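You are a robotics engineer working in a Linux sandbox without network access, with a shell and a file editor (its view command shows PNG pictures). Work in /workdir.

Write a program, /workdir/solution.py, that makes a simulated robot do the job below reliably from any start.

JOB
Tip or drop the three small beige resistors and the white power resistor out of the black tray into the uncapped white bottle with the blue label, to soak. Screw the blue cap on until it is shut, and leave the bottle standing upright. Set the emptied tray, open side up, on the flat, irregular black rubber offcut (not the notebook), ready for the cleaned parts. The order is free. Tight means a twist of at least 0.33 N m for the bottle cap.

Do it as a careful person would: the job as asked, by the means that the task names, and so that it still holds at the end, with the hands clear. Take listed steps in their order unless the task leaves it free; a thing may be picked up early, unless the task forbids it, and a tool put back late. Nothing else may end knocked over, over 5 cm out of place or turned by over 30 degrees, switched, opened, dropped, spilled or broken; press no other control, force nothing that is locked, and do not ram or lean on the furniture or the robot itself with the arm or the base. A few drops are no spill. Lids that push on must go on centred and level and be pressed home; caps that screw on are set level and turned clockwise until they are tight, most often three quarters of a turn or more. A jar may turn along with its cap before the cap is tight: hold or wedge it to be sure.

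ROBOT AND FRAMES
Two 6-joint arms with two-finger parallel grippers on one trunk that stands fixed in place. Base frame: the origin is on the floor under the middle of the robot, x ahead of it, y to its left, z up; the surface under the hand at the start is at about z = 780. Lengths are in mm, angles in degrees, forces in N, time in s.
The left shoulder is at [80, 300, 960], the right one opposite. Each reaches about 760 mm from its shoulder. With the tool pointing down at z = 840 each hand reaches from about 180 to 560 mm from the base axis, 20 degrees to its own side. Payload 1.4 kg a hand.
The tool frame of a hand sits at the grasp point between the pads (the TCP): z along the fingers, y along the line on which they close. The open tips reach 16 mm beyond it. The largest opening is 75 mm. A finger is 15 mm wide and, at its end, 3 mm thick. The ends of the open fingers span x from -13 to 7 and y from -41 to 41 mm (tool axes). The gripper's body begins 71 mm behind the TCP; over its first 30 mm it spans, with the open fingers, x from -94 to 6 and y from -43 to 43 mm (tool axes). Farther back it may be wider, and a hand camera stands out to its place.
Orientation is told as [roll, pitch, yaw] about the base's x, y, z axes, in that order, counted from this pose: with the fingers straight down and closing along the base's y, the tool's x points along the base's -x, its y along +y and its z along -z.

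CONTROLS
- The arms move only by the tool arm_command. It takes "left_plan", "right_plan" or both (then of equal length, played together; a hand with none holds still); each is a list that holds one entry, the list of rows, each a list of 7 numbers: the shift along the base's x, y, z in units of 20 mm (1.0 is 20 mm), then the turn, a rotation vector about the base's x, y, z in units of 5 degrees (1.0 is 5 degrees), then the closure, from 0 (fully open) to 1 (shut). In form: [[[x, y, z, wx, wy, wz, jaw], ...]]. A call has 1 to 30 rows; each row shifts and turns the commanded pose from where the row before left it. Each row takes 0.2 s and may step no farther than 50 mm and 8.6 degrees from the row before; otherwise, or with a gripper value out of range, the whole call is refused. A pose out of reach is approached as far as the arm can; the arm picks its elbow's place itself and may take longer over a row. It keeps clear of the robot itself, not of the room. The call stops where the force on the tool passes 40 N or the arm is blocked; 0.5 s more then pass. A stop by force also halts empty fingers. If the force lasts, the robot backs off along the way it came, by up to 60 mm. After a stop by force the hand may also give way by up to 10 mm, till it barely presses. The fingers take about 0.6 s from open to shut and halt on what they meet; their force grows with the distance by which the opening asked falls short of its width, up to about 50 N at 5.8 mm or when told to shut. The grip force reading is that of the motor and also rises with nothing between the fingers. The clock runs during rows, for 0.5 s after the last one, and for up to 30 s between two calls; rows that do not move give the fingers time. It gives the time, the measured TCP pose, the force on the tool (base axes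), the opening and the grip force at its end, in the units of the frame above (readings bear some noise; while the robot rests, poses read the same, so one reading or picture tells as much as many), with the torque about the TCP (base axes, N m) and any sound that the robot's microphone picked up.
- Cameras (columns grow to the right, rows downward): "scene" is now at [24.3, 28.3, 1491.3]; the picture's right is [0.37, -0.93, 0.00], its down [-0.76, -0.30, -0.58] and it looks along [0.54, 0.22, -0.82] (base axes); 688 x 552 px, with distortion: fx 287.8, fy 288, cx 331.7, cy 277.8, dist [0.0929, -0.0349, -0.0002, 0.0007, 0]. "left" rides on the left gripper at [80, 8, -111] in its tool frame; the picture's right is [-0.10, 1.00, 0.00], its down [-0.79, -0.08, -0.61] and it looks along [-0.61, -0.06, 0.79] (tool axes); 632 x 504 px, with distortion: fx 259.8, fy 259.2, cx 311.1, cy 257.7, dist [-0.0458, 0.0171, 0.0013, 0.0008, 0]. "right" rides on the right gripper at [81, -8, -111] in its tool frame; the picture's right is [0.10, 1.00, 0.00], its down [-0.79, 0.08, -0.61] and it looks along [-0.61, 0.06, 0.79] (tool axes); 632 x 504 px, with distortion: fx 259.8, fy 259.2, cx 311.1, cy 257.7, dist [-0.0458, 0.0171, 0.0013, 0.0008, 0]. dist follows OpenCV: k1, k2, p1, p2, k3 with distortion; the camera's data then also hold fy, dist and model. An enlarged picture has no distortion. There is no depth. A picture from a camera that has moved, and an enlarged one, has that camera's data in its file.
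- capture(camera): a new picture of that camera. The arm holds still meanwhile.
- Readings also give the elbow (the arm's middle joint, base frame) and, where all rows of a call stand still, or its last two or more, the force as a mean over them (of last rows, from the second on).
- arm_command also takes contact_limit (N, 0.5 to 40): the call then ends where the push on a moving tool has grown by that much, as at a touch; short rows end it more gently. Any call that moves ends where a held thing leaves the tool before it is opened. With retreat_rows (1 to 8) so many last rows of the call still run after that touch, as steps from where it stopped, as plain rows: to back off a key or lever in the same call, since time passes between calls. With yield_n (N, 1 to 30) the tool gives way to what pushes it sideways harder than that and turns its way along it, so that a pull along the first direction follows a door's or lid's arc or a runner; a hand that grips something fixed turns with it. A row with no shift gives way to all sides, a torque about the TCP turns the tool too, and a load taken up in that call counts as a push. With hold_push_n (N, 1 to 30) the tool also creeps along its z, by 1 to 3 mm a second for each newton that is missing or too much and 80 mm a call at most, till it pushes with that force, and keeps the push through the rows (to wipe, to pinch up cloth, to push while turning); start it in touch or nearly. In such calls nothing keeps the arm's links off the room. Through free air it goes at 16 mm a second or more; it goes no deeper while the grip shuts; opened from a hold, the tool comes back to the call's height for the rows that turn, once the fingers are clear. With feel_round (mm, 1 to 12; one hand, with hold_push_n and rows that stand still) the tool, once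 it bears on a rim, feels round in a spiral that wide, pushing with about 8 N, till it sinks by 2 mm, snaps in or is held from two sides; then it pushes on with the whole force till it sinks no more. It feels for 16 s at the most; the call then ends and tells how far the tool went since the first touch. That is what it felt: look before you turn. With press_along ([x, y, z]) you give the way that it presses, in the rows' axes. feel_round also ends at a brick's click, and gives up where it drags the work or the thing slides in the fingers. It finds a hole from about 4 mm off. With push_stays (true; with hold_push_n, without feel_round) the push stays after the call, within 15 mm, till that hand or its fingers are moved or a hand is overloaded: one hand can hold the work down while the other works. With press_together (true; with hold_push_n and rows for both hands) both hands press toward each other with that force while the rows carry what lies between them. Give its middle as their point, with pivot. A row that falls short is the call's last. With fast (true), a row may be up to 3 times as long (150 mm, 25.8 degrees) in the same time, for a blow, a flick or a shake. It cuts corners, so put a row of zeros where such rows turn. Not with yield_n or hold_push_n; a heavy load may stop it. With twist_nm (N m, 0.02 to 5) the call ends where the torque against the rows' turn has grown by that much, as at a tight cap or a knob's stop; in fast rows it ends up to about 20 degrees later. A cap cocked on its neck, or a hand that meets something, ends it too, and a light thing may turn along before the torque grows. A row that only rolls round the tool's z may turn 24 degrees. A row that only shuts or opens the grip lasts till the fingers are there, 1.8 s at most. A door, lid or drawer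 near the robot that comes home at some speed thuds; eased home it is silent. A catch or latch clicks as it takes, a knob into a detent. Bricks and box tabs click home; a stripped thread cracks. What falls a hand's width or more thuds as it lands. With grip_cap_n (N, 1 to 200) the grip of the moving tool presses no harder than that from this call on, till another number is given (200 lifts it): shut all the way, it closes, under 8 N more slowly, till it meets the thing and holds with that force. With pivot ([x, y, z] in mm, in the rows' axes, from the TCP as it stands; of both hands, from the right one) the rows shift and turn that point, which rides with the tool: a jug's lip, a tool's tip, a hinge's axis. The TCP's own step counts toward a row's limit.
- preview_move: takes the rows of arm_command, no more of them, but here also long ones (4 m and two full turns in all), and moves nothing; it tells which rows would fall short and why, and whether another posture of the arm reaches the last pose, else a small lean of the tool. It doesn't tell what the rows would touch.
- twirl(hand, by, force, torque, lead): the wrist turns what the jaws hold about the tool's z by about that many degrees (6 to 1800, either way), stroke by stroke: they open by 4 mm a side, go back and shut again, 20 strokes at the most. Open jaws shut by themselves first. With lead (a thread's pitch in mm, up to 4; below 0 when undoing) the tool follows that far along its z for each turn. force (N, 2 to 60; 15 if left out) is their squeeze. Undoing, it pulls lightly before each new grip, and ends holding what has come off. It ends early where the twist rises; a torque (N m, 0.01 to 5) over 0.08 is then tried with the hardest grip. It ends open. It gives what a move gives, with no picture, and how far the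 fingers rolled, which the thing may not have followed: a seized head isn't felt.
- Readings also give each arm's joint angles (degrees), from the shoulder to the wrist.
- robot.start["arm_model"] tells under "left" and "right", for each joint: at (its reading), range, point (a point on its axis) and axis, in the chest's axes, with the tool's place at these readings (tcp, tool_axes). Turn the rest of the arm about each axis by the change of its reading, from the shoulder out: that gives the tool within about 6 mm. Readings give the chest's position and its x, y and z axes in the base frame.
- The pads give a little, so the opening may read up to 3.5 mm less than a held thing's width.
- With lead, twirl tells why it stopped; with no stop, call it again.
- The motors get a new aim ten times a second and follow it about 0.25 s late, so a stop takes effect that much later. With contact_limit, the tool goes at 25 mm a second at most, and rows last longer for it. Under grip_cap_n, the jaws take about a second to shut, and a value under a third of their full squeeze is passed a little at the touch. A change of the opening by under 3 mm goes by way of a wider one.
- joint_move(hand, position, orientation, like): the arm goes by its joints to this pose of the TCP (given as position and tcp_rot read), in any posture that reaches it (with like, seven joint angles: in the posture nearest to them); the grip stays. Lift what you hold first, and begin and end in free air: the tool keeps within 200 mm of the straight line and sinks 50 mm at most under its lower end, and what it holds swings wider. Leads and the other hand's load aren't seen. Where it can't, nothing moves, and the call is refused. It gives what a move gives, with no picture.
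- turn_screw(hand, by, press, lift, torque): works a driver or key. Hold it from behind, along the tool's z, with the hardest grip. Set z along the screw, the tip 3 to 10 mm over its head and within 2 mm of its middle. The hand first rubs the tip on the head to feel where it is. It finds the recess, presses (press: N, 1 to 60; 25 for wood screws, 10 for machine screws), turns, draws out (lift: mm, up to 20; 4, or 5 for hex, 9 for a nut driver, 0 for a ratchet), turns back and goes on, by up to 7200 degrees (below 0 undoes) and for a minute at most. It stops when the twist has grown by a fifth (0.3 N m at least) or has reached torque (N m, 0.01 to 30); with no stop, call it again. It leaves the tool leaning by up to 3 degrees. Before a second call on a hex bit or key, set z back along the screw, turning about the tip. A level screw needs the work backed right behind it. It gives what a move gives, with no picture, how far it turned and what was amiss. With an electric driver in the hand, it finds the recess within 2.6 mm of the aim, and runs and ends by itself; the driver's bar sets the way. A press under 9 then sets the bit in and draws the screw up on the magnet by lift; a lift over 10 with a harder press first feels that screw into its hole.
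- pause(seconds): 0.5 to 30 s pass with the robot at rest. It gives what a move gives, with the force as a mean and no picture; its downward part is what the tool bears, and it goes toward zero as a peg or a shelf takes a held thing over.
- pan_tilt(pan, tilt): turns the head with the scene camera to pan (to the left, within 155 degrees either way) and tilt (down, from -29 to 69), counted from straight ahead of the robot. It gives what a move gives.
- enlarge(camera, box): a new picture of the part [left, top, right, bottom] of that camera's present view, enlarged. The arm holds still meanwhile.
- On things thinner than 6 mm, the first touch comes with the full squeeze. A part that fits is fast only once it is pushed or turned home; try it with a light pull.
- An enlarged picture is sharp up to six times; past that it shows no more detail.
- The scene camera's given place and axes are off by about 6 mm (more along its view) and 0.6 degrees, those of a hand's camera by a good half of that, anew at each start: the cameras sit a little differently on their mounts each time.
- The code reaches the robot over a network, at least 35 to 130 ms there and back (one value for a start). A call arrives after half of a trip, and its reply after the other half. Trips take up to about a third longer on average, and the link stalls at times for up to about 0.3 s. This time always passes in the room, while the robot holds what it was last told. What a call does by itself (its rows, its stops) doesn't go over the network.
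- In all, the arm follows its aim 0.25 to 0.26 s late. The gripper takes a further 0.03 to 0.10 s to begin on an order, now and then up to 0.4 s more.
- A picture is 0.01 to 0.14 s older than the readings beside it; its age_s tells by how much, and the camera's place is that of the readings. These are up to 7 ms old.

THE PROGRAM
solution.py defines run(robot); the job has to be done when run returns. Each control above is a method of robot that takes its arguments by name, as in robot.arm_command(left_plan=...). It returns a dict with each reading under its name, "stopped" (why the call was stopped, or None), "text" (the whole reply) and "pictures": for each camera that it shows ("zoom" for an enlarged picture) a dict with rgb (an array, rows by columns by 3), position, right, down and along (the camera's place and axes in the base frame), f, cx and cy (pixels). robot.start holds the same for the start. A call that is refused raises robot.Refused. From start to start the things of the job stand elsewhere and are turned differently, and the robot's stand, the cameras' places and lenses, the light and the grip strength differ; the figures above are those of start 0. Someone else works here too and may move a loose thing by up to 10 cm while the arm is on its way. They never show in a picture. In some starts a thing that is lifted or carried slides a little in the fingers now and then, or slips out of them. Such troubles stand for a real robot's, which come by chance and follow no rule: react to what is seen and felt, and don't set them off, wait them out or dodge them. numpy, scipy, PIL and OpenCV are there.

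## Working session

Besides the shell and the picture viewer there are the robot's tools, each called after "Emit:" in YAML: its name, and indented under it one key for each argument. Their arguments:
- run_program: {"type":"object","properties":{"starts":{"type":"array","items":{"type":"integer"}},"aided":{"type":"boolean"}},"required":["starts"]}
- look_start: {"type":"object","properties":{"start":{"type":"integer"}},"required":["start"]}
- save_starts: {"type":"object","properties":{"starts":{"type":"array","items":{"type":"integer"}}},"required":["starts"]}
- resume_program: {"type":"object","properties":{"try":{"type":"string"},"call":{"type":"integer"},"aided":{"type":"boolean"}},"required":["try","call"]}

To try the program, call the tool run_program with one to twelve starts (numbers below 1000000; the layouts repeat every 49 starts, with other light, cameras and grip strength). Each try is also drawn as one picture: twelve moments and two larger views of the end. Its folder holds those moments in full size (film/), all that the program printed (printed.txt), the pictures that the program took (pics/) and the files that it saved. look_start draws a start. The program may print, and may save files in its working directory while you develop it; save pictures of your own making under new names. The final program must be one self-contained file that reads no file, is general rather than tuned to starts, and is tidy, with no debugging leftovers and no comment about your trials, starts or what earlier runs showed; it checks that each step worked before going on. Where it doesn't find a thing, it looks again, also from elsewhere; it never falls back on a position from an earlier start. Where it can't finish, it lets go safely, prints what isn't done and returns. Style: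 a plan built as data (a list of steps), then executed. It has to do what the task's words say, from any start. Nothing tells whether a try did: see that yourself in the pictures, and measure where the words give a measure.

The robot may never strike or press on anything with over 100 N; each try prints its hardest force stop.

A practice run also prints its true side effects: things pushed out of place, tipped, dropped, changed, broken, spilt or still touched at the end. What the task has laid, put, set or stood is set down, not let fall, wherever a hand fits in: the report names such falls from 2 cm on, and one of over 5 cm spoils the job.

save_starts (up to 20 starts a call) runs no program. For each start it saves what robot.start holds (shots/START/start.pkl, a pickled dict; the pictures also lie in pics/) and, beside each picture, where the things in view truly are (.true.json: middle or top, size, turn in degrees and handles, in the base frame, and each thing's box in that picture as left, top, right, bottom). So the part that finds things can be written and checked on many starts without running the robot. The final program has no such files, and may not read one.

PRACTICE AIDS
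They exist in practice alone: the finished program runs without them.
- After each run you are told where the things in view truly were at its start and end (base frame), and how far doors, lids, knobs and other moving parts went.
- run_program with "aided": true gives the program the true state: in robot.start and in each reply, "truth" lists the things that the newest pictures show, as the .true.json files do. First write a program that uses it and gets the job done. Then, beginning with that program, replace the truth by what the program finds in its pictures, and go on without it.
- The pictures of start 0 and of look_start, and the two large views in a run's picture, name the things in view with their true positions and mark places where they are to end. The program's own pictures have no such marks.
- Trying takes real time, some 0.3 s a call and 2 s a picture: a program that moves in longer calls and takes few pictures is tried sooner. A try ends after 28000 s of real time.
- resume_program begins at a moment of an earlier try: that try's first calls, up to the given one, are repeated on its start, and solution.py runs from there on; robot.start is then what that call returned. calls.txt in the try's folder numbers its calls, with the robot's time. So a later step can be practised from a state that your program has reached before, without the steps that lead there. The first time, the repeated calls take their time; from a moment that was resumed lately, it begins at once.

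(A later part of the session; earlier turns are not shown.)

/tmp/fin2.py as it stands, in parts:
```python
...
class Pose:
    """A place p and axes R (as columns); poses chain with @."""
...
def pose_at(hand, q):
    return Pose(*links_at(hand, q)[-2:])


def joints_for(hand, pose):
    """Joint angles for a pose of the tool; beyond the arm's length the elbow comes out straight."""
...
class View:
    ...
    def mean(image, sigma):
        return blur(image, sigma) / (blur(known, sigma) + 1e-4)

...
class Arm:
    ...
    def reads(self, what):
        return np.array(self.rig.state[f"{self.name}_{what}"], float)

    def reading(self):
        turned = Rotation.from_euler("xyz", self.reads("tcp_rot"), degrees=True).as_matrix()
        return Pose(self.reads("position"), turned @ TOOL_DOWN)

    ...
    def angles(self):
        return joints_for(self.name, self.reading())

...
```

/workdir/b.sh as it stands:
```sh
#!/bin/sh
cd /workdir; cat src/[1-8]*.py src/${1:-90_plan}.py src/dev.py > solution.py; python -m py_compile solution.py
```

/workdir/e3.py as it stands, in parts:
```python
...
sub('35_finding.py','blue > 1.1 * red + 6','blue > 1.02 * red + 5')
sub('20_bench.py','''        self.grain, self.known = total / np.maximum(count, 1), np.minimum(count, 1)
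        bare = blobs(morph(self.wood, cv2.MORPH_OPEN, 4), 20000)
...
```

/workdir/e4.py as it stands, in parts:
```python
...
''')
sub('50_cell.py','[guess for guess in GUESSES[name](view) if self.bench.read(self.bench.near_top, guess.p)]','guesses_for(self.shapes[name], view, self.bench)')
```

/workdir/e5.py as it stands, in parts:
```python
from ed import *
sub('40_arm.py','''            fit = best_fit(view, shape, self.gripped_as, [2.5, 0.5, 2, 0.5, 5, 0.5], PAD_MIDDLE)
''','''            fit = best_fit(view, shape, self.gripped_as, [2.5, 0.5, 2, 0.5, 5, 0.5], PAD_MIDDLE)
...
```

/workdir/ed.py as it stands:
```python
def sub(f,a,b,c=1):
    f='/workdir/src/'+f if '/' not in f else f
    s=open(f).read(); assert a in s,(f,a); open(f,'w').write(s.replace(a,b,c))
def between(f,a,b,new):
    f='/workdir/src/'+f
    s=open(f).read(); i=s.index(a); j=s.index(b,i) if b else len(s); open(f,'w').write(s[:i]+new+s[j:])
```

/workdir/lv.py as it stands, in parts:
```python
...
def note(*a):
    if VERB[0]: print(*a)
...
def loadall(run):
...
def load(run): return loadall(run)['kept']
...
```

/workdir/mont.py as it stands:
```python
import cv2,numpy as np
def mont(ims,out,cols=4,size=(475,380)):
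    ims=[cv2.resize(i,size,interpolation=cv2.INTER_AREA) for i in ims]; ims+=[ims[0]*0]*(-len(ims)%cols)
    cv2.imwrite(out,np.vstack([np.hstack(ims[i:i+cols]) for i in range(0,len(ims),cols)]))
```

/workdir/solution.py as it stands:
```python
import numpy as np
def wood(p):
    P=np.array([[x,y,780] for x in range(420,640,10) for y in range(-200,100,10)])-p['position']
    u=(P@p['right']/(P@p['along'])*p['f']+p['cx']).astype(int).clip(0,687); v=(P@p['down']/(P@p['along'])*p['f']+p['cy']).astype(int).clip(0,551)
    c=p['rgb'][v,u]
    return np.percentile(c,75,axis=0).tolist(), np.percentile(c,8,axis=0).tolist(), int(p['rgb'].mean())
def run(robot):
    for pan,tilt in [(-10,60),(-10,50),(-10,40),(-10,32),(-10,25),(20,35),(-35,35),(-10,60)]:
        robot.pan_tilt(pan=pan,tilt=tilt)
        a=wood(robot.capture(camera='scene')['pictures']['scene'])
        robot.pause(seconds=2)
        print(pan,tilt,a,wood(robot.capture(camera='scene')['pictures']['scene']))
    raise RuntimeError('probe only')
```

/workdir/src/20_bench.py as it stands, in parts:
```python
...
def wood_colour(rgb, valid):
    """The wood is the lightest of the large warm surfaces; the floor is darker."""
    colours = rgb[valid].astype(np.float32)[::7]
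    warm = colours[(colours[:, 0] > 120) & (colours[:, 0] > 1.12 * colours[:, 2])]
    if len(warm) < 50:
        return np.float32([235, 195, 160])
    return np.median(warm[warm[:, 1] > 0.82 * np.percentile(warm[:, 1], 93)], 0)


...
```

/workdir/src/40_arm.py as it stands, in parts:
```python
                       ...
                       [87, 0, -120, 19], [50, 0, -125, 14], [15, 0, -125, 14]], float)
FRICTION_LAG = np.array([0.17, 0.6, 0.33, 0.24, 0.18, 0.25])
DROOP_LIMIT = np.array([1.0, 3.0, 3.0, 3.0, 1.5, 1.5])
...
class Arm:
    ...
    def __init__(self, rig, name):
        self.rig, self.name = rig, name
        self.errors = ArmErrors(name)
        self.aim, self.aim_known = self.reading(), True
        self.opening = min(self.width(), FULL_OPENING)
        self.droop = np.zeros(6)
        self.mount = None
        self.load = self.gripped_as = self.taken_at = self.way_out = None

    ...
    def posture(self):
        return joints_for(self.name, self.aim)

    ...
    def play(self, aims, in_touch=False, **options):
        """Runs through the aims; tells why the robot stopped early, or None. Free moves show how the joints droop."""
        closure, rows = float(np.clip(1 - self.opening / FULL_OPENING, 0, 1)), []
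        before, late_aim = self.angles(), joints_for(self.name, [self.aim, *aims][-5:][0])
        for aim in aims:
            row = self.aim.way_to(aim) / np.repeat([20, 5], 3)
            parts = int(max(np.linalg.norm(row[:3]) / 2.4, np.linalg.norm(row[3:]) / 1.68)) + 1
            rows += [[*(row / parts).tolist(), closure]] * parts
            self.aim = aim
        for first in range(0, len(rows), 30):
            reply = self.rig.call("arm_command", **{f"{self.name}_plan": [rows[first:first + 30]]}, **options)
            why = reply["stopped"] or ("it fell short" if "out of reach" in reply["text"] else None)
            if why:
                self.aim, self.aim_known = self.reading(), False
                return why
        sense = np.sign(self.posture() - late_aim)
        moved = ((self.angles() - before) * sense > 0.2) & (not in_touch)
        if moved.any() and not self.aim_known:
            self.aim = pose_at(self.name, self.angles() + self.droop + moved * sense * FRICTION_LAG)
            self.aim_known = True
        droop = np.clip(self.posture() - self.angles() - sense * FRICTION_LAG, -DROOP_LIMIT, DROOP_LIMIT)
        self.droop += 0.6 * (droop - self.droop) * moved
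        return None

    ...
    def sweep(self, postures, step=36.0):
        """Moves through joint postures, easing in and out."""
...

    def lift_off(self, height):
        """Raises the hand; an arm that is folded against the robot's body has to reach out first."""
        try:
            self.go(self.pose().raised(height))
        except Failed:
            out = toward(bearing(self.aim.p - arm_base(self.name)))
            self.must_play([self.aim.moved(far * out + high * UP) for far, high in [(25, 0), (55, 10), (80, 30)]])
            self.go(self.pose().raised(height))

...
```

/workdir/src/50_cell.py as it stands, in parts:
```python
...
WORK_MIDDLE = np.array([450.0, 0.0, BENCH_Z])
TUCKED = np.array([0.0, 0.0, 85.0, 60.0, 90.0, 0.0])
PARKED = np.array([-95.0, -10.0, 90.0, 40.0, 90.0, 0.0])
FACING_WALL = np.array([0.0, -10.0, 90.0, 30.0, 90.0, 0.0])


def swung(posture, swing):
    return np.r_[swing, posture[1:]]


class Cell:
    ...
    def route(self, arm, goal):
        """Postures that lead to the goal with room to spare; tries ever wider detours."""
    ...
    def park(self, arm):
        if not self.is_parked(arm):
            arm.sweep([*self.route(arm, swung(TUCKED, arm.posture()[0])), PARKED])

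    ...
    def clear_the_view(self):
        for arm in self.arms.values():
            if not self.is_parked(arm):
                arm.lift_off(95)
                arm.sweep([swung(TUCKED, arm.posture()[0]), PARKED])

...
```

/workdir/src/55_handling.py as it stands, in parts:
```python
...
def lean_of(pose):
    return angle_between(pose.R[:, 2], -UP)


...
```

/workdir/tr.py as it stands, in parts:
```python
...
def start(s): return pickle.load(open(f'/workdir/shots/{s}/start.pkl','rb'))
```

```bash
cd /workdir && cp old/solution_final3.py solution.py && python - <<'EOF'
import glob,cv2,numpy as np,json,os
rows={}
dirs=[(int(d.split('start')[1].split('_')[0]),d) for d in sorted(glob.glob('runs/*start*')) if d.split('start')[1].isdigit()]+[(int(d.split('/')[1]),d) for d in glob.glob('shots/*')]
for s,d in dirs:
    if s in rows: continue
    out=[]
    for cam in ('scene','left','right'):
        f=d+f'/pics/000_{cam}.png'
        if not os.path.exists(f): break
        im=cv2.imread(f); out.append(np.percentile(im[...,0],35))
    else: rows[s]=out
print(len(rows))
S=np.array(sorted(rows)); V=np.log(np.array([rows[s] for s in S]))
for k,cam in enumerate(('scene','left','right')):
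    d=[]
    for i,s in enumerate(S):
        o=(S%49==s%49)&(S!=s)
        if o.sum()>=2: d.append((V[i,k]-np.median(V[o,k]),s))
    d.sort(); x=np.array([a for a,b in d])
    print(cam,len(x),'sd',x.std().round(3),'hi',[(round(float(np.exp(a)),2),int(b)) for a,b in d[-7:]],'lo',[(round(float(np.exp(a)),2),int(b)) for a,b in d[:4]])
EOF
cat src/35_finding.py
```

```text
151
scene 122 sd 0.15 hi [(1.25, 251), (1.3, 76), (1.3, 268), (1.31, 148), (1.33, 68), (1.33, 616), (1.66, 600)] lo [(0.65, 159), (0.69, 317), (0.73, 635), (0.75, 16)]
left 122 sd 0.164 hi [(1.31, 612), (1.32, 166), (1.33, 133), (1.36, 624), (1.41, 331), (1.54, 616), (1.55, 217)] lo [(0.64, 38), (0.69, 122), (0.72, 12), (0.72, 17)]
right 122 sd 0.169 hi [(1.31, 34), (1.31, 387), (1.31, 76), (1.32, 47), (1.37, 166), (1.4, 251), (1.81, 178)] lo [(0.61, 313), (0.61, 129), (0.75, 147), (0.75, 96)]
# ---------------------------------------------------------------- where things may be in a picture

def blue_spots(view, height):
    """Middles of the blue spots of a cap's or a label's size, taken to be this high over the bench."""
    wood = wood_colour(view.rgb, view.covered == 0)
    red, green, blue = np.moveaxis(blur(view.rgb, 0.5) * [235, 200, 165] / wood, -1, 0)
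    spots = []
    for cells in blobs((blue > 1.02 * red + 5) & (blue > green) & (view.covered == 0), 6):
        spot = view.on_level(cells.mean(0)[::-1], BENCH_Z + height)
        if 60 < len(cells) / view.pixels_per_mm(spot) ** 2 < 3000:
            spots.append(spot - height * UP)
    return spots


def cap_guesses(view):
    return [Pose(spot) for spot in blue_spots(view, CAP_HEIGHT / 2)]


def bottle_guesses(view):
    return [Pose(spot + 0.85 * Bottle.RADIUS * toward(bearing(spot - view.pose.p)))
            for spot in blue_spots(view, np.mean(Bottle.BAND))]


def dark_guesses(view, shape, period, bench, ground):
    """The places where something dark with this outline lies in lighter surroundings."""
    step, half, height = 3.0, 46, shape.corners[:, 2].mean()
    grid = level_grid(Bench.LOW, np.array(Bench.SHAPE) // 3, BENCH_Z + height, step)
    valid = view.sees(grid) & bench.read(ground, grid)
    layers = np.dstack([dark_mask(view.sample(grid), valid), valid]).astype(np.float32)

    def dark_share(part):
        dark, seen = np.moveaxis(cv2.filter2D(layers, -1, part / part.sum()), -1, 0)
        unseen = (0.7 - seen).clip(0)
        return (dark + unseen / 2) / (seen + unseen)

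    yaws, scores = np.arange(0, period, 6), []
    for yaw in yaws:
        inside = hull_mask([2 * half + 1] * 2, (shape.corners @ about(2, yaw).T)[:, 1::-1] / step + half)
        rim = inside & ~morph(inside, cv2.MORPH_ERODE, 4)
        beyond = morph(inside, cv2.MORPH_DILATE, 4) & ~morph(inside, cv2.MORPH_DILATE, 1)
        scores.append(dark_share(rim) - dark_share(beyond))
    best = blur(np.max(scores, 0), 1.0)
    peaks = blobs((best == cv2.dilate(best, disc(10))) & (best > 0.4), 1)
    cells = sorted((tuple(peak[0]) for peak in peaks), key=lambda cell: -best[cell])
    note('   dark', shape.name, [(grid[c][:2], round(float(best[c]), 2)) for c in cells[:4]])
    return [Pose(grid[cell] - height * UP, about(2, yaws[np.argmax([score[cell] for score in scores])]))
            for cell in cells[:5]]


def frame_guesses(view, near, half, height, step, reach):
    """Poses within reach of a point, best first, over which straight edges, however faint, make up a frame."""
    tone = np.log(blur(view.rgb, max(step / 2 * view.pixels_per_mm(near), 0.8)) + 12)
    half, cells = np.rint(np.asarray(half) / step).astype(int), int((reach + max(half)) / step) + 3
    grid, frames = level_grid([-cells * step] * 2, [2 * cells + 1] * 2, height, step), []
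    for yaw in range(0, 180, 3):
        frame = Pose(near, about(2, yaw))
        seen = morph(view.sees(frame.at(grid)), cv2.MORPH_ERODE, 1)[..., None]
        score = -1.0 * (apart(grid, np.zeros(2)) > reach)
        for axis, slope in enumerate(np.gradient(view.sample(frame.at(grid), tone), axis=(0, 1))):
            short, whole = (np.roll([length, 1], axis).tolist() for length in (12, 2 * half[1 - axis] - 5))
            edge = np.linalg.norm(cv2.blur(slope * seen, short), axis=-1).clip(0, 0.05)
            line = cv2.blur(cv2.dilate(edge, disc(1)), whole)
            score += np.roll(line, half[axis], axis) + np.roll(line, -half[axis], axis)
        best = np.unravel_index(blur(score, 1.0).argmax(), score.shape)
        frames.append((score[best], frame @ Pose(grid[best] * [1, 1, 0])))
    return [pose for _, pose in sorted(frames, key=lambda each: -each[0])[:2]]


def is_ceramic(view, kind, pose):
    """Whether the margin of a resistor's top, around its print, is evenly pale."""
    half = np.array([kind.body, kind.side]) / 2 - 1.4
    margin = silhouette(rounded_box(*half, kind.side / 2, 0.5), 1e4 * UP, 1.0, ANY).points
    colours = view.sample(pose.at(margin)[None], blur(view.rgb, 0.6))[0] / wood_colour(view.rgb, view.covered == 0)
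    low, middle, high = np.percentile(colours, [15, 50, 85], axis=0)
    note("   ceramic", low, middle, high)
    return middle[2] > 0.85 * middle[0] and low[1] > max(0.6, 0.72 * high[1])


def resistor_near(view, spot, reach, yaws):
    """A resistor that lies within reach of a spot, or None; on the spot itself, these yaws are tried as well."""
    for kind in (POWER_RESISTOR, SMALL_RESISTOR):
        half, middle = np.array([kind.body, kind.side]) / 2, spot + kind.side / 2 * UP
        on_the_spot = [Pose(middle, about(2, yaw)) for yaw in yaws]
        for guess in frame_guesses(view, middle, half, half[1], 0.5, reach) + on_the_spot:
            fit = best_fit(view, kind.top, guess, [2.5, 2.5, 0.5, 0.1, 0.1, 4])
            note("   stray", kind.name, fit)
            if fit.support > kind.top.least_support and is_ceramic(view, kind, fit.pose):
                return Thing(kind, fit.pose)
    return None


def resistors_in(view, tray):
    """The resistors that explain the light patches in the tray, longest first."""
    grid = tray.at(level_grid(-TRAY_HALF - 6, (2 * TRAY_HALF + 12).astype(int), TRAY_FLOOR + RESISTOR_TOP))
    light = blur(view.sample(grid).max(-1), 0.6) > 0.45 * wood_colour(view.rgb, view.covered == 0).max()
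    light &= view.sees(grid) & (abs(tray.local(grid)[..., :2]) < TRAY_HALF - TRAY_WALL).all(-1)
    found, left = [], morph(light, cv2.MORPH_CLOSE, 1).astype(np.float32)
    for kind in (POWER_RESISTOR, SMALL_RESISTOR):
        half, yaws = np.array([kind.body, kind.side]) / 2, np.arange(0, 180, 10)
        around = [(abs(level_grid([-30, -30], [61, 61], 0) @ about(2, yaw))[..., :2] - half).max(-1) for yaw in yaws]
        inside, beside = [out < 0 for out in around], [(out > 1.5) & (out < 4) for out in around]
        for _ in range(8):
            filled, spilt = (np.array([cv2.filter2D(left, -1, part / part.sum()) for part in parts])
                             for parts in (inside, beside))
            best = np.unravel_index((filled - 0.4 * spilt).argmax(), filled.shape)
            if filled[best] < 0.75:
                break
            guess = Pose(grid[best[1:]] + (half[1] - RESISTOR_TOP) * UP, about(2, tray.yaw + yaws[best[0]]))
            fit = best_fit(view, kind, guess, [3, 3, 0.3, 0.1, 0.1, 7])
            note("   resistor", kind.name, filled[best], fit)
            seen = fit.support > kind.least_support
            found += [Thing(kind, fit.pose)] * bool(seen)
            if not seen and kind is POWER_RESISTOR:
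                break
            left[(abs((fit.pose if seen else guess).local(grid)[..., :2]) < half + 1.5).all(-1)] = 0
    return found


def guesses_for(shape, view, bench, from_hand):
    blind = bench.blind & from_hand
    if shape.is_round:
        guesses = cap_guesses(view) if shape is CAP else bottle_guesses(view)
    else:
        guesses = dark_guesses(view, shape, 180 if shape is TRAY else 360, bench, bench.top | blind)
    return [guess for guess in guesses if bench.read(bench.near_top | blind, guess.p)]
```

Emit:
save_starts:
  starts: [1041,1090,1139,1188,1237,1286,1335,1384,1433,1482,1531,1580,1629,1678,1727,1776,1825,1874,1923,1972]

```text
shots/1041: start.pkl, pics/000_scene.true.json, pics/000_right.true.json, pics/000_left.true.json
shots/1090: start.pkl, pics/000_scene.true.json, pics/000_right.true.json, pics/000_left.true.json
shots/1139: start.pkl, pics/000_scene.true.json, pics/000_right.true.json, pics/000_left.true.json
shots/1188: start.pkl, pics/000_scene.true.json, pics/000_right.true.json, pics/000_left.true.json
shots/1237: start.pkl, pics/000_scene.true.json, pics/000_right.true.json, pics/000_left.true.json
shots/1286: start.pkl, pics/000_scene.true.json, pics/000_right.true.json, pics/000_left.true.json
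shots/1335: start.pkl, pics/000_scene.true.json, pics/000_right.true.json, pics/000_left.true.json
shots/1384: start.pkl, pics/000_scene.true.json, pics/000_right.true.json, pics/000_left.true.json
shots/1433: start.pkl, pics/000_scene.true.json, pics/000_right.true.json, pics/000_left.true.json
shots/1482: start.pkl, pics/000_scene.true.json, pics/000_right.true.json, pics/000_left.true.json
shots/1531: start.pkl, pics/000_scene.true.json, pics/000_right.true.json, pics/000_left.true.json
shots/1580: start.pkl, pics/000_scene.true.json, pics/000_right.true.json, pics/000_left.true.json
shots/1629: start.pkl, pics/000_scene.true.json, pics/000_right.true.json, pics/000_left.true.json
shots/1678: start.pkl, pics/000_scene.true.json, pics/000_right.true.json, pics/000_left.true.json
shots/1727: start.pkl, pics/000_scene.true.json, pics/000_right.true.json, pics/000_left.true.json
shots/1776: start.pkl, pics/000_scene.true.json, pics/000_right.true.json, pics/000_left.true.json
shots/1825: start.pkl, pics/000_scene.true.json, pics/000_right.true.json, pics/000_left.true.json
shots/1874: start.pkl, pics/000_scene.true.json, pics/000_right.true.json, pics/000_left.true.json
shots/1923: start.pkl, pics/000_scene.true.json, pics/000_right.true.json, pics/000_left.true.json
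shots/1972: start.pkl, pics/000_scene.true.json, pics/000_right.true.json, pics/000_left.true.json
```

```bash
cd /workdir && ./b.sh && python - <<'EOF'
import cv2,numpy as np,glob
v=sorted((np.percentile(cv2.imread(f)[...,0],35),f.split('/')[1]) for f in glob.glob('shots/1???/pics/000_scene.png')); m=np.median([a for a,b in v]); print([(round(float(a/m),2),b) for a,b in v[-4:]])
L=[l.split() for l in open('runs/040_start628/calls.txt')]
s=''
for l in L:
    if int(l[0])%20==0: s+=f' [{l[0]}]'
    s+={'arm_command':'a','pause':'p','capture':'C','enlarge':'e'}.get(l[3],'?')
print(s)
EOF
```

```text
[(1.35, '1629'), (1.35, '1923'), (1.41, '1825'), (1.44, '1384')]
?pCeeaaaaeeeeeeeeCe [20]CeapCeapCeapCapCapCa [40]aapCeapCeapCapCapCaC [60]eCeCeeCeCeeCeeaaapCe [80]apCeaaaaapaaeapCeaaa [100]aaCeeCeaapCeaapCeaaa [120]apaeCeaapeapeepeepee [140]peepeepeepeeaaaaaaaa [160]aaCeeCeaapCeaapCeaaa [180]aapaeCeaapeapeeapepe [200]pepepepepeaaaaaaaaaa [220]CeeCeaapCeaapCeaaaaa [240]apaeCeaapeapeepeeape [260]eaapeaapeapeaaaaCeeC [280]eaapCeaaapCeaaaaapae [300]Ceaapeapeepeepeepeep [320]eepeepeeaaaaaaaaaaaC [340]eeCeaapCeaapCeaaaaap [360]aeCeaapeapeepeepeepe [380]epeepeepeeaaaaaaaaaa [400]CeeCeaapCeaapCeaaaaa [420]apaeCeaapeapeeapepep [440]epepepepeaaaaaaaaaCe [460]eCeaapCeaapCeaaaaapa [480]eCeaapeapeepeepeepee [500]peepeepeeaaaaaaaaaCe [520]eCeaapCeaaapCeaaaaaa [540]paeCeaapeapeeaapepep [560]epepepepeaaaaaaaaaaa [580]CeeCeaapCeaapCeaaaap [600]aeCeaapeapeepeepeepe [620]epeepeepeeaaaaaaaaaC [640]eeCeaapCeaapCeaaaapa [660]eCeaapeapeeaapeapeap [680]eaaaaCeeCeaapCeaaapC [700]eaaaaapaeCeaapeapeep [720]eepeepeepeepeepeeaaa [740]aaaaaaaaCeeCeaapCeap [760]CeaaaapaeCeaapeaapee [780]aapeaapeapeapeaaaaCe [800]eCeaapCeaaapCeaaaapa [820]eCeaapeaapeeaapeaape [840]apeaaaaCeeCeCeeeeeee [860]eeeeeeeeeeeCeeeCeCea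 [880]aapCeaaapCeaaaaaapae [900]apeaapeeaapeeapeeaap [920]eeaaCeeCeaaapeaapeaa [940]peaaaaapeapeaaaaaaaa [960]aaaaaaapeaaaaaaaaaaa [980]aaapeaaaaaaaaaaaaaaa [1000]apeaaaaaaaaaaaaaapee [1020]aaaaaaCeeCeCeCeaapCe [1040]aaapCeaaaaapaeapCeaa [1060]aaaaaaCeeCeCeeaaapCe [1080]aaapCeaaaapaaaeapCea [1100]aaaaaaaaCe
```

Emit:
run_program:
  starts: [628]
  aided: true

```text
start 628: the program ran to its end; ended at 718 s after 532 calls; force stops 0; side effects: none; picture: runs/043_start628/film.png
truly, at the start (base frame, mm): small resistor middle [355.0, -480.0, 788.0], turned 19.0 degrees; alcohol bottle middle [498.0, -31.0, 852.0], turned 15.0 degrees; small resistor middle [347.0, -457.0, 788.0], turned 19.0 degrees; small resistor middle [330.0, -409.0, 788.0], turned 19.0 degrees; power resistor middle [338.0, -433.0, 789.0], turned 19.0 degrees; screw tray middle [340.0, -438.0, 788.0], turned 19.0 degrees; antistatic rubber offcut middle [406.0, -237.0, 781.0], turned -135.0 degrees; empty antistatic bag middle [428.0, -279.0, 784.0], turned -97.0 degrees; bottle cap middle [552.0, -184.0, 787.0], turned -135.0 degrees; nine volt battery middle [439.0, -565.0, 804.0], turned -147.0 degrees; marker pen middle [669.0, -314.0, 789.0], turned -17.0 degrees; cross screwdriver middle [581.0, -523.0, 795.0], turned -73.0 degrees
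truly, at the end (base frame, mm): small resistor middle [514.0, -57.0, 802.0], turned -104.0 degrees; alcohol bottle middle [494.0, -52.0, 852.0], turned 16.0 degrees; small resistor middle [494.0, -60.0, 810.0], turned -159.0 degrees; small resistor middle [497.0, -69.0, 788.0], turned -172.0 degrees; power resistor middle [493.0, -52.0, 801.0], turned 157.0 degrees; screw tray middle [406.0, -223.0, 793.0], turned 45.0 degrees; antistatic rubber offcut middle [406.0, -237.0, 781.0], turned -135.0 degrees; glass fuse middle [127.0, -834.0, 783.0], turned -65.0 degrees; black test probe middle [-115.0, -865.0, 790.0], turned -132.0 degrees; circuit board middle [233.0, -856.0, 787.0], turned -141.0 degrees; red test probe middle [-135.0, -885.0, 790.0], turned -132.0 degrees
truly, parts that move: spray button slides from 0 (shut) to 6 (open) mm: -0 at the start, -0 to -0 on the way, -0 at the end
Done. Both hands felt a twist of at least 0.53 N m on the cap.
```

```bash
cd /workdir && python - <<'EOF'
from lv import *
D=loadall('43.628')
for i,(n,kw,r) in enumerate(D['log']):
    if n=='arm_command' and 'right_plan' in kw:
        P=Pose(np.array(r['right_position']),Rotation.from_euler('xyz',r['right_tcp_rot'],degrees=True).as_matrix()@TOOL_DOWN)
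        q=joints_for('right',P)
        if abs(q-PARKED).max()<4: print(i+1,P.p,r['right_tcp_rot'],PARKED-q)
EOF
grep -h ">>" runs/0[234]*/say.txt | cut -d'>' -f3 | cut -c1-110 | sed 's/row [0-9]*/row N/' | sort | uniq -c | sort -rn | head -8
cat src/[1-8]*.py > solution.py; cat >> solution.py <<'EOF'
def run(robot):
    a=Arm(Rig(robot),'right'); print(a.reading().p, a.reads('tcp_rot'), (PARKED-a.angles()).round(2))
EOF
```

```text
9 [  26.8 -690.3 1160.8] [0.2, -59.3, -95.0] [-0.08 -0.49  0.32 -0.53  0.13 -0.04]
58 [  28.  -690.5 1162.5] [-0.2, -59.7, -94.5] [-0.36 -0.32  0.28 -0.26 -0.08  0.07]
74 [  27.6 -690.2 1162.5] [-0.2, -59.7, -94.6] [-0.31 -0.27  0.24 -0.27 -0.12  0.05]
106 [  33.7 -690.9 1158.8] [-0.2, -58.9, -93.7] [-1.21 -0.67  0.29 -0.72 -0.12  0.05]
107 [  26.9 -690.2 1161.2] [-0.3, -59.4, -94.6] [-0.22 -0.42  0.28 -0.46 -0.15  0.09]
110 [  25.8 -690.2 1161.2] [-0.1, -59.4, -94.9] [-0.   -0.44  0.3  -0.46 -0.02  0.05]
149 [  28.6 -690.3 1160.2] [-0.2, -59.4, -94.7] [-0.57 -0.32 -0.04 -0.23 -0.43 -0.14]
155 [  27.7 -690.  1160.5] [-0.2, -59.4, -94.7] [-0.37 -0.3   0.01 -0.31 -0.26 -0.04]
190 [  27.2 -690.  1159.8] [0.3, -59.3, -95.2] [-0.18 -0.33 -0.05 -0.31 -0.03 -0.2 ]
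196 [  27.1 -689.9 1159.8] [0.3, -59.3, -95.3] [-0.2  -0.32 -0.07 -0.31 -0.13 -0.26]
230 [  27.2 -689.  1161.6] [0.0, -59.4, -94.7] [-0.13 -0.21  0.21 -0.6   0.15  0.09]
236 [  27.1 -689.  1161.6] [0.0, -59.4, -94.7] [-0.11 -0.21  0.21 -0.6   0.17  0.1 ]
275 [  27.2 -690.1 1160.6] [0.4, -59.3, -95.2] [-0.12 -0.43  0.22 -0.49  0.12 -0.17]
308 [  26.8 -689.1 1159.9] [0.3, -59.3, -95.2] [-0.08 -0.17 -0.17 -0.37  0.06 -0.14]
342 [  47.3 -689.7 1157.7] [0.2, -58.5, -91.9] [-3.03 -0.54  0.22 -1.19  0.26  0.04]
343 [  26.3 -689.  1160.1] [0.4, -59.3, -95.0] [ 0.18 -0.17 -0.11 -0.42  0.55  0.09]
364 [  25.9 -688.5 1160.1] [0.3, -59.3, -95.1] [ 0.16 -0.08 -0.19 -0.44  0.35  0.03]
445 [  26.9 -689.7 1160.4] [0.3, -59.6, -95.1] [-0.07 -0.07 -0.36  0.03  0.15 -0.09]
459 [  25.6 -689.4 1159.9] [0.3, -59.5, -95.2] [ 0.17 -0.08 -0.4  -0.03  0.27 -0.02]
485 [  47.9 -689.8 1157.4] [0.4, -58.6, -91.9] [-3.03 -0.44 -0.01 -0.95  0.46  0.04]
486 [  26.6 -689.6 1159.1] [0.4, -59.1, -95.1] [ 0.06 -0.37 -0.04 -0.49  0.36 -0.02]
495 [  26.2 -689.6 1160.1] [0.3, -59.5, -95.2] [ 0.03 -0.12 -0.31 -0.07  0.16 -0.08]
530 [  25.9 -689.3 1160.7] [0.2, -59.4, -94.9] [ 0.18 -0.21 -0.01 -0.38  0.44  0.14]
    157  arm_command None ['stops so far: 1, the hardest at 40 N']
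     42  pause None ['stops so far: 1, the hardest at 40 N']
     19  arm_command None ["left hand out of reach, approached as far as the arm can: row N (row 1: the arm would meet
     18  arm_command None ["right hand out of reach, approached as far as the arm can: row N (row 1: the arm would mee
     15  arm_command forced drop []
      6  arm_command stopped in row N (right hand): the held thing left the tool; the commanded pose is now the measu
      2  arm_command None ['right hand out of reach, approached as far as the arm can: row N (row 3: joint 4 at its en
      2  arm_command None ["left hand out of reach, approached as far as the arm can: row N (row 1: the arm can't take
```

Emit:
resume_program:
  try: "040_start628"
  call: 101
  aided: true

```text
start 628: the program ran to its end; ended at 141 s after 0 calls; force stops 0; side effects: none; picture: runs/044_start628/film.png
truly, at the start (base frame, mm): small resistor middle [355.0, -480.0, 788.0], turned 19.0 degrees; alcohol bottle middle [498.0, -31.0, 852.0], turned 15.0 degrees; small resistor middle [347.0, -457.0, 788.0], turned 19.0 degrees; small resistor middle [330.0, -409.0, 788.0], turned 19.0 degrees; power resistor middle [338.0, -433.0, 789.0], turned 19.0 degrees; screw tray middle [340.0, -438.0, 788.0], turned 19.0 degrees; antistatic rubber offcut middle [406.0, -237.0, 781.0], turned -135.0 degrees; empty antistatic bag middle [428.0, -279.0, 784.0], turned -97.0 degrees; bottle cap middle [552.0, -184.0, 787.0], turned -135.0 degrees; nine volt battery middle [439.0, -565.0, 804.0], turned -147.0 degrees; marker pen middle [669.0, -314.0, 789.0], turned -17.0 degrees; cross screwdriver middle [581.0, -523.0, 795.0], turned -73.0 degrees
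truly, at the end (base frame, mm): small resistor middle [355.0, -480.0, 788.0], turned 19.0 degrees; alcohol bottle middle [481.0, -81.0, 852.0], turned 27.0 degrees; small resistor middle [347.0, -457.0, 788.0], turned 19.0 degrees; small resistor middle [330.0, -409.0, 788.0], turned 19.0 degrees; power resistor middle [338.0, -433.0, 789.0], turned 19.0 degrees; screw tray middle [340.0, -438.0, 788.0], turned 19.0 degrees; antistatic rubber offcut middle [406.0, -237.0, 781.0], turned -135.0 degrees; black test probe middle [-115.0, -865.0, 790.0], turned -132.0 degrees; red test probe middle [-135.0, -885.0, 790.0], turned -132.0 degrees; circuit board middle [233.0, -856.0, 787.0], turned -141.0 degrees
truly, parts that move: spray button slides from 0 (shut) to 6 (open) mm: -0 at the start, -0 to -0 on the way, -0 at the end
[  24.1 -692.8 1152.2] [  0.5 -57.7 -95.2] [ 0.53 -1.69  0.43 -1.05  0.78  0.18]
```

```bash
cd /workdir && python - <<'EOF'
from lv import *
def rd(r,h): return Pose(np.array(r[h+'_position']),Rotation.from_euler('xyz',r[h+'_tcp_rot'],degrees=True).as_matrix()@TOOL_DOWN)
allm=[]
for d in sorted(glob.glob('runs/03[689]*/log.pkl'))[::2]+sorted(glob.glob('runs/02[45]*/log.pkl'))[::3]:
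    L=pickle.load(open(d,'rb'))['log']
    stop=any(r.get('stopped') or 'out of reach' in r['text'] for n,k,r in L)
    for h in SIDE:
        v=[PARKED-joints_for(h,rd(L[i][2],h)) for i in range(len(L)-1) if L[i][0]=='arm_command' and h+'_plan' in L[i][1] and L[i+1][0]=='capture']
        v=np.array([x for x in v if abs(x).max()<5])
        if len(v) and not stop: allm+=list(v)
        elif len(v): print(d[5:17],h,'stop',v.mean(0))
a=np.array(allm); print(len(a),a.mean(0),a.std(0),abs(a-a.mean(0)).max(0))
# effect of the offset at the feeding poses
D=loadall('43.628'); a=Pose(np.array([26.8,-689.6,1160.5]),Rotation.from_euler('xyz',[0.2,-59.4,-95],degrees=True).as_matrix()@TOOL_DOWN); b=Pose(np.array([24.1,-692.8,1152.2]),Rotation.from_euler('xyz',[0.5,-57.7,-95.2],degrees=True).as_matrix()@TOOL_DOWN)
last=None
for i,(n,k,r) in enumerate(D['log'][:280]):
    if n=='pause':
        P=rd(r,'right'); q=joints_for('right',P)
        if lean_of(P)>65 and P.p[2]<1000 and (last is None or abs(q-last).max()>15): print(i,q,joints_for('right',Pose(P.p-(b.p-a.p),P.R@b.R.T@a.R))-q); last=q
EOF
sed -n '/^def feed/,/^def /p;/^def drop/,/^def /p' src/60_resistors.py | head -70
```

```text
036_start191 left stop [ 0.29 -1.17  1.58 -1.21  0.83  0.2 ]
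036_start191 right stop [ 0.41 -1.19  1.6  -1.45  0.56  0.28]
036_start289 left stop [ 0.39 -1.01  0.97 -1.26  0.75  0.15]
036_start289 right stop [-0.14 -0.59  0.31 -0.51  0.25  0.09]
036_start387 left stop [ 0.1  -0.45  0.89 -1.13  0.45  0.21]
036_start387 right stop [-0.18 -0.12 -0.55 -0.19  0.3   0.  ]
039_start513 left stop [ 0.71 -3.44  0.7  -2.4   0.23  0.9 ]
039_start513 right stop [-0.11 -0.47  0.05 -0.32  0.03  0.32]
039_start537 left stop [ 0.21 -0.57 -0.5  -0.66  0.18  0.55]
039_start537 right stop [-0.09 -0.63  0.29 -0.48  0.13  0.06]
024_start198 left stop [ 0.03 -0.63  0.56 -0.9   0.01  0.05]
024_start198 right stop [-0.37 -0.3  -0.1  -0.43 -0.18 -0.07]
024_start206 left stop [-0.17 -0.45  0.13 -0.28  0.18  0.17]
024_start206 right stop [-0.59 -0.69  0.52 -0.67 -0.44  0.49]
024_start211 left stop [-0.51  0.07 -0.6   0.52 -0.47 -0.16]
024_start211 right stop [-0.14 -0.26 -0.23 -0.27  0.05  0.11]
024_start217 left stop [ 0.31  0.02 -0.2  -0.43  0.53  0.31]
024_start217 right stop [ 0.07 -0.55  0.48 -0.55  0.18  0.32]
025_start205 left stop [-0.03 -0.04 -0.68 -0.36  0.58  0.05]
025_start205 right stop [-0.37 -0.69  0.53 -0.63 -0.08 -0.02]
104 [-0.28 -0.37  0.05 -0.46 -0.11  0.05] [0.22 0.26 0.37 0.33 0.24 0.17] [0.67 0.89 1.05 1.01 0.71 0.42]
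128 [ 44.29  16.97 136.47 -70.51 149.13  -1.8 ] [ 0.27  1.04 -1.19 -3.26  0.3  -3.06]
def drop_into_bottle(cell, arm):
    bottle = cell.spot("scene", "bottle") or cell.places["bottle"]
    _, heading = mouth_approach(arm, arm.load, bottle)
    end, axis = lower_end(arm.load)
    depth = np.clip((end - FINGER_OVER_RIM) @ axis - 2.5, 0, 5.5)

    def target(height, bottle):
        return over_mouth(arm.load, heading, height, bottle)

    waiting, back = target(35, bottle), toward(bearing(arm.pose().p - bottle.p))
    for distance in (150, 40):
        if arm.slack(waiting.moved(distance * back)) > 3:
            cell.travel(arm, waiting.moved(distance * back), step=25)
    if apart(arm.pose().p, waiting.p) > 70:
        cell.travel(arm, waiting, step=25)
    bottle = arm.gauge(BOTTLE, bottle, 10)
    for overshoot in (0, 1.5, 3):
        bottle = line_up(arm, bottle, partial(target, 21), 2.5)
        bottle = line_up(arm, bottle, partial(target, 3), 1.0, load_in_view=False)
        arm.go(target(-depth - overshoot, bottle), step=4, in_touch=True)
        bottle = arm.gauge(BOTTLE, bottle, 4)
        off = arm.pose().way_to(target(-depth, bottle))
        note("off in", off, arm.width(), depth); compare(arm, bottle)
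        if not is_holding(arm, arm.load.shape):
            raise Failed(f"the {arm.load.shape.name} has left the fingers")
        if off[2] > min(-2.5, 2 - depth) and np.linalg.norm(off[:2]) < 3.5:
            arm.withdraw()
            return
    raise Failed(f"the {arm.load.shape.name} does not go into the bottle's mouth")


def soak_next_resistor(cell):
```

```bash
cd /workdir && python - <<'EOF'
from ed import *
sub('40_arm.py','''        self.aim, self.aim_known = self.reading(), True
''','''        self.aim, self.aim_known, self.was_stopped = self.reading(), True, False
''')
sub('40_arm.py','''                self.aim, self.aim_known = self.reading(), False
''','''                self.aim, self.aim_known, self.was_stopped = self.reading(), False, True
''')
sub('40_arm.py','''    def lift_off(self, height):''','''    def park_by_way_of(self, postures):
        """The parked arm hardly droops, so there its reading tells the aim that an early stop has left in doubt."""
        self.sweep([*postures, PARKED])
        if self.was_stopped:
            note("   anchor", self.name, PARKED - self.angles())
            self.aim = pose_at(self.name, self.angles() + np.sign(PARKED - TUCKED) * FRICTION_LAG)
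            self.droop, self.was_stopped = np.zeros(6), False

    def lift_off(self, height):''')
c='''TUCKED = np.array([0.0, 0.0, 85.0, 60.0, 90.0, 0.0])
PARKED = np.array([-95.0, -10.0, 90.0, 40.0, 90.0, 0.0])
FACING_WALL = np.array([0.0, -10.0, 90.0, 30.0, 90.0, 0.0])
'''
sub('50_cell.py',c,'')
sub('40_arm.py','FRICTION_LAG = ',c+'FRICTION_LAG = ')
sub('50_cell.py','arm.sweep([*self.route(arm, swung(TUCKED, arm.posture()[0])), PARKED])','arm.park_by_way_of(self.route(arm, swung(TUCKED, arm.posture()[0])))')
sub('50_cell.py','arm.sweep([swung(TUCKED, arm.posture()[0]), PARKED])','arm.park_by_way_of([swung(TUCKED, arm.posture()[0])])')
EOF
grep -n "PARKED" src/[1-9]*.py | cut -c1-140
cat > /tmp/wc.py <<'EOF'
import sys; sys.path.insert(0,'/workdir')
from lv import *
old=wood_colour
def new(rgb, valid):
    colours = rgb[valid].astype(np.float32)[::7]
    red, green, blue = colours.T
    glaring = (green > 253) & (blue < 249) & (np.mean(green > 253) > 0.25)
    warm = colours[(red > 120) & (red > 1.12 * blue) | glaring]
    if len(warm) < 50:
        return np.float32([235, 195, 160])
    return np.median(warm[warm[:, 1] > 0.82 * np.percentile(warm[:, 1], 93)], 0)
n=bad=0
for d in sorted(glob.glob('/workdir/runs/0[23]*/log.pkl')):
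    r=d.split('/')[-2]; r=r[:3]+'.'+r.split('start')[1]
    try: K=load(r)
    except Exception: continue
    sc=[k for k in K if k['name']=='scene']
    if not sc or sc[1]['view'].rgb.mean()<135: continue
    for k in [k for k in K if 'view' in k and k['name'] in('map','wide','tray','ground')][:30]+sc[1:3]:
        v=k['view']; a,b=old(v.rgb,v.covered==0),new(v.rgb,v.covered==0); n+=1
        if abs(a-b).max()>8: bad+=1; bad<25 and print(r,k['name'],k['call'],a,b)
print(n,bad)
K=load('38.537')
for g in (1,1.35,1.45,1.55,1.6,1.65):
    print(g,[(old(im,m).tolist(),new(im,m).tolist()) for k in [[k for k in K if k['name']=='scene'][1],[k for k in K if k['name']=='map'][5]] for im,m in [((k['view'].rgb*float(g)).clip(0,255).astype(np.uint8),k['view'].covered==0)]])
EOF
python /tmp/wc.py
```

```text
src/40_arm.py:16:PARKED = np.array([-95.0, -10.0, 90.0, 40.0, 90.0, 0.0])
src/40_arm.py:195:        self.sweep([*postures, PARKED])
src/40_arm.py:197:            note("   anchor", self.name, PARKED - self.angles())
src/40_arm.py:198:            self.aim = pose_at(self.name, self.angles() + np.sign(PARKED - TUCKED) * FRICTION_LAG)
src/50_cell.py:82:        return abs(arm.posture() - PARKED).max() <= 5
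832 0
1 [([233.0, 209.0, 179.0], [233.0, 209.0, 179.0]), ([239.0, 209.0, 167.0], [239.0, 209.0, 167.0])]
1.35 [([255.0, 252.0, 205.0], [255.0, 255.0, 213.0]), ([255.0, 255.0, 213.0], [255.0, 255.0, 224.0])]
1.45 [([255.0, 243.0, 207.0], [255.0, 255.0, 216.0]), ([255.0, 255.0, 218.0], [255.0, 255.0, 233.0])]
1.55 [([255.0, 238.0, 182.0], [255.0, 255.0, 217.0]), ([255.0, 254.0, 199.0], [255.0, 255.0, 235.0])]
1.6 [([255.0, 240.0, 179.0], [255.0, 255.0, 209.0]), ([255.0, 208.0, 148.0], [255.0, 255.0, 233.0])]
1.65 [([255.0, 242.0, 179.0], [255.0, 252.0, 194.0]), ([255.0, 209.0, 150.0], [255.0, 254.0, 201.0])]
```

```bash
cd /workdir && python - <<'EOF'
from ed import *
sub('20_bench.py','''    warm = colours[(colours[:, 0] > 120) & (colours[:, 0] > 1.12 * colours[:, 2])]
''','''    red, green, blue = colours.T
    overexposed = (green > 253) & (blue < 249) & (np.sum(green > 253) > len(green) / 4)
    warm = colours[(red > 120) & (red > 1.12 * blue) | overexposed]
''')
EOF
cat >> src/dev.py <<'EOF'
FORCE = {340: (BOTTLE, 2, 0.7)}
_call = Rig.call
def _bright(s, control, **a):
    r = _call(s, control, **a)
    key = ([int(t['centre'][0]) for t in s.robot.start.get('truth') or [] if t['name'] == 'screw tray'] or [0])[0]
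    if key == 538 and a.get('camera') == 'scene':
        for p in r['pictures'].values(): p['rgb'] = (p['rgb'] * 1.45).clip(0, 255).astype(np.uint8)
    return r
Rig.call = _bright
EOF
./b.sh; grep -h ">>" runs/039_start513/say.txt runs/039_start537/say.txt runs/024_start198/say.txt | cut -c1-260 | head -5
```

```text
[353]   >> arm_command None ["left hand out of reach, approached as far as the arm can: row 1 (row 1: the arm can't take that pose from this posture; short by 0.0 mm and 4.0 degrees)"]
[660]   >> arm_command None ["left hand out of reach, approached as far as the arm can: row 1 (row 1: the arm can't take that pose from this posture; short by 0.0 mm and 3.0 degrees)"]
[325]   >> arm_command forced drop []
```

Emit:
run_program:
  starts: [537,628,1384,513]
  aided: true

```text
start 537: the program ran to its end; ended at 328 s after 248 calls; force stops 0; side effects: none; picture: runs/045_start537/film.png
truly, at the start (base frame, mm): small resistor middle [557.0, -14.0, 788.0], turned 155.0 degrees; alcohol bottle middle [526.0, 291.0, 852.0], turned -31.0 degrees; small resistor middle [546.0, -37.0, 788.0], turned 155.0 degrees; small resistor middle [525.0, -82.0, 788.0], turned 155.0 degrees; power resistor middle [536.0, -60.0, 789.0], turned 155.0 degrees; screw tray middle [538.0, -55.0, 788.0], turned 155.0 degrees; antistatic rubber offcut middle [505.0, 109.0, 781.0], turned -90.0 degrees; bottle cap middle [570.0, 210.0, 787.0], turned -90.0 degrees; empty antistatic bag middle [550.0, 95.0, 784.0], turned -52.0 degrees; marker pen middle [745.0, 241.0, 789.0], turned 28.0 degrees; nine volt battery middle [760.0, -99.0, 804.0], turned -102.0 degrees
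truly, at the end (base frame, mm): small resistor middle [557.0, -14.0, 788.0], turned 155.0 degrees; alcohol bottle middle [500.0, 294.0, 852.0], turned -27.0 degrees; small resistor middle [546.0, -37.0, 788.0], turned 155.0 degrees; small resistor middle [525.0, -82.0, 788.0], turned 155.0 degrees; power resistor middle [536.0, -60.0, 789.0], turned 155.0 degrees; screw tray middle [538.0, -55.0, 788.0], turned 155.0 degrees; antistatic rubber offcut middle [505.0, 109.0, 781.0], turned -90.0 degrees
Trying to drop the resistors into the bottle: there is no better place within reach for the tray.
Trying to drop the resistors into the bottle: there is no better place within reach for the tray.
Trying to drop the resistors into the bottle: there is no better place within reach for the tray.
Trying to drop the resistors into the bottle: there is no better place within reach for the tray.
Trying to drop the resistors into the bottle: there is no better place within reach for the tray.
Trying to drop the resistors into the bottle: there is no better place within reach for the tray.
Trying to drop the resistors into the bottle: there is no better place within reach for the tray.
Trying to drop the resistors into the bottle: there is no better place within reach for the tray.
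Trying to drop the resistors into the bottle: there is no better place within reach for the tray.
Trying to drop the resistors into the bottle: there is no better place within reach for the tray.
Trying to drop the resistors into the bottle: there is no better place within reach for the tray.
Trying to drop the resistors into the bottle: there is no better place within reach for the tray.
Trying to drop the resistors into the bottle: there is no better place within reach for the tray.
Trying to drop the resistors into the bottle: there is no better place within reach for the tray.
Trying to drop the resistors into the bottle: there is no better place within reach for the tray.
Trying to drop the resistors into the bottle: there is no better place within reach for the tray.
Trying to drop the resistors into the bottle: there is no better place within reach for the tray.
Trying to drop the resistors into the bottle: there is no better place within reach for the tray.
Not done: drop the resistors into the bottle; lay the cap on the bottle; screw the cap tight; set the tray on the offcut; only 0 of the 4 resistors were seen to go into the bottle.

start 628: the program ran to its end; ended at 740 s after 556 calls; force stops 0; side effects: none; picture: runs/045_start628/film.png
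truly, at the start (base frame, mm): small resistor middle [355.0, -480.0, 788.0], turned 19.0 degrees; alcohol bottle middle [498.0, -31.0, 852.0], turned 15.0 degrees; small resistor middle [347.0, -457.0, 788.0], turned 19.0 degrees; small resistor middle [330.0, -409.0, 788.0], turned 19.0 degrees; power resistor middle [338.0, -433.0, 789.0], turned 19.0 degrees; screw tray middle [340.0, -438.0, 788.0], turned 19.0 degrees; antistatic rubber offcut middle [406.0, -237.0, 781.0], turned -135.0 degrees; empty antistatic bag middle [428.0, -279.0, 784.0], turned -97.0 degrees; bottle cap middle [552.0, -184.0, 787.0], turned -135.0 degrees; nine volt battery middle [439.0, -565.0, 804.0], turned -147.0 degrees; marker pen middle [669.0, -314.0, 789.0], turned -17.0 degrees; cross screwdriver middle [581.0, -523.0, 795.0], turned -73.0 degrees
truly, at the end (base frame, mm): alcohol bottle middle [494.0, -50.0, 852.0], turned 18.0 degrees; screw tray middle [405.0, -222.0, 793.0], turned 45.0 degrees; antistatic rubber offcut middle [406.0, -237.0, 781.0], turned -135.0 degrees; glass fuse middle [127.0, -834.0, 783.0], turned -65.0 degrees; red test probe middle [-135.0, -885.0, 790.0], turned -132.0 degrees; circuit board middle [233.0, -856.0, 787.0], turned -141.0 degrees
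truly, parts that move: spray button slides from 0 (shut) to 6 (open) mm: -0 at the start, -0 to -0 on the way, -0 at the end
Trying to drop the resistors into the bottle: the right hand was stopped: forced drop.
Trying to drop the resistors into the bottle: the right hand was stopped: stopped in row 5 (right hand): the held thing left the tool; the commanded pose is now the measured one.
Done. Both hands felt a twist of at least 0.41 N m on the cap.

start 1384: the program ran to its end; ended at 739 s after 578 calls; force stops 0; side effects: none; picture: runs/045_start1384/film.png
truly, at the start (base frame, mm): alcohol bottle middle [504.0, 89.0, 852.0], turned 78.0 degrees; small resistor middle [482.0, -366.0, 788.0], turned -15.0 degrees; small resistor middle [495.0, -318.0, 788.0], turned -15.0 degrees; power resistor middle [488.0, -342.0, 789.0], turned -15.0 degrees; screw tray middle [487.0, -347.0, 788.0], turned -15.0 degrees; antistatic rubber offcut middle [455.0, -103.0, 781.0], turned -90.0 degrees; bottle cap middle [520.0, 160.0, 787.0], turned -90.0 degrees; empty antistatic bag middle [500.0, -117.0, 784.0], turned -52.0 degrees; nine volt battery middle [710.0, -311.0, 804.0], turned -102.0 degrees; notebook middle [770.0, 219.0, 786.0], turned -77.0 degrees; cross screwdriver middle [780.0, -181.0, 795.0], turned -28.0 degrees; marker pen middle [695.0, 29.0, 789.0], turned 28.0 degrees; glass fuse middle [680.0, -600.0, 783.0], turned -20.0 degrees; pliers middle [773.0, -63.0, 788.0], turned 18.0 degrees
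truly, at the end (base frame, mm): alcohol bottle middle [482.0, 75.0, 852.0], turned 77.0 degrees; screw tray middle [445.0, -87.0, 793.0], turned -89.0 degrees; antistatic rubber offcut middle [455.0, -103.0, 781.0], turned -90.0 degrees
Done. Both hands felt a twist of at least 0.44 N m on the cap.

start 513: the program ran to its end; ended at 577 s after 448 calls; force stops 0; side effects: none; picture: runs/045_start513/film.png
truly, at the start (base frame, mm): small resistor middle [221.0, -418.0, 788.0], turned -165.0 degrees; alcohol bottle middle [419.0, -26.0, 852.0], turned 16.0 degrees; screw tray middle [232.0, -461.0, 788.0], turned -165.0 degrees; antistatic rubber offcut middle [303.0, -269.0, 781.0], turned -135.0 degrees; empty antistatic bag middle [325.0, -311.0, 784.0], turned -97.0 degrees; bottle cap middle [481.0, -184.0, 787.0], turned -135.0 degrees; marker pen middle [566.0, -346.0, 789.0], turned -17.0 degrees; pliers middle [557.0, -466.0, 788.0], turned -27.0 degrees; cross screwdriver middle [478.0, -554.0, 795.0], turned -73.0 degrees; notebook middle [754.0, -264.0, 786.0], turned -122.0 degrees
truly, at the end (base frame, mm): small resistor middle [434.0, -25.0, 796.0], turned -174.0 degrees; alcohol bottle middle [420.0, -23.0, 852.0], turned 16.0 degrees; small resistor middle [428.0, -13.0, 788.0], turned -3.0 degrees; small resistor middle [416.0, -3.0, 788.0], turned 13.0 degrees; power resistor middle [411.0, -33.0, 813.0], turned 55.0 degrees; screw tray middle [304.0, -256.0, 794.0], turned -136.0 degrees; antistatic rubber offcut middle [303.0, -269.0, 781.0], turned -135.0 degrees; circuit board middle [163.0, -856.0, 787.0], turned -141.0 degrees
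truly, parts that move: spray button slides from 0 (shut) to 6 (open) mm: -0 at the start, -0 to -0 on the way, -0 at the end
Done. Both hands felt a twist of at least 0.58 N m on the cap.
```

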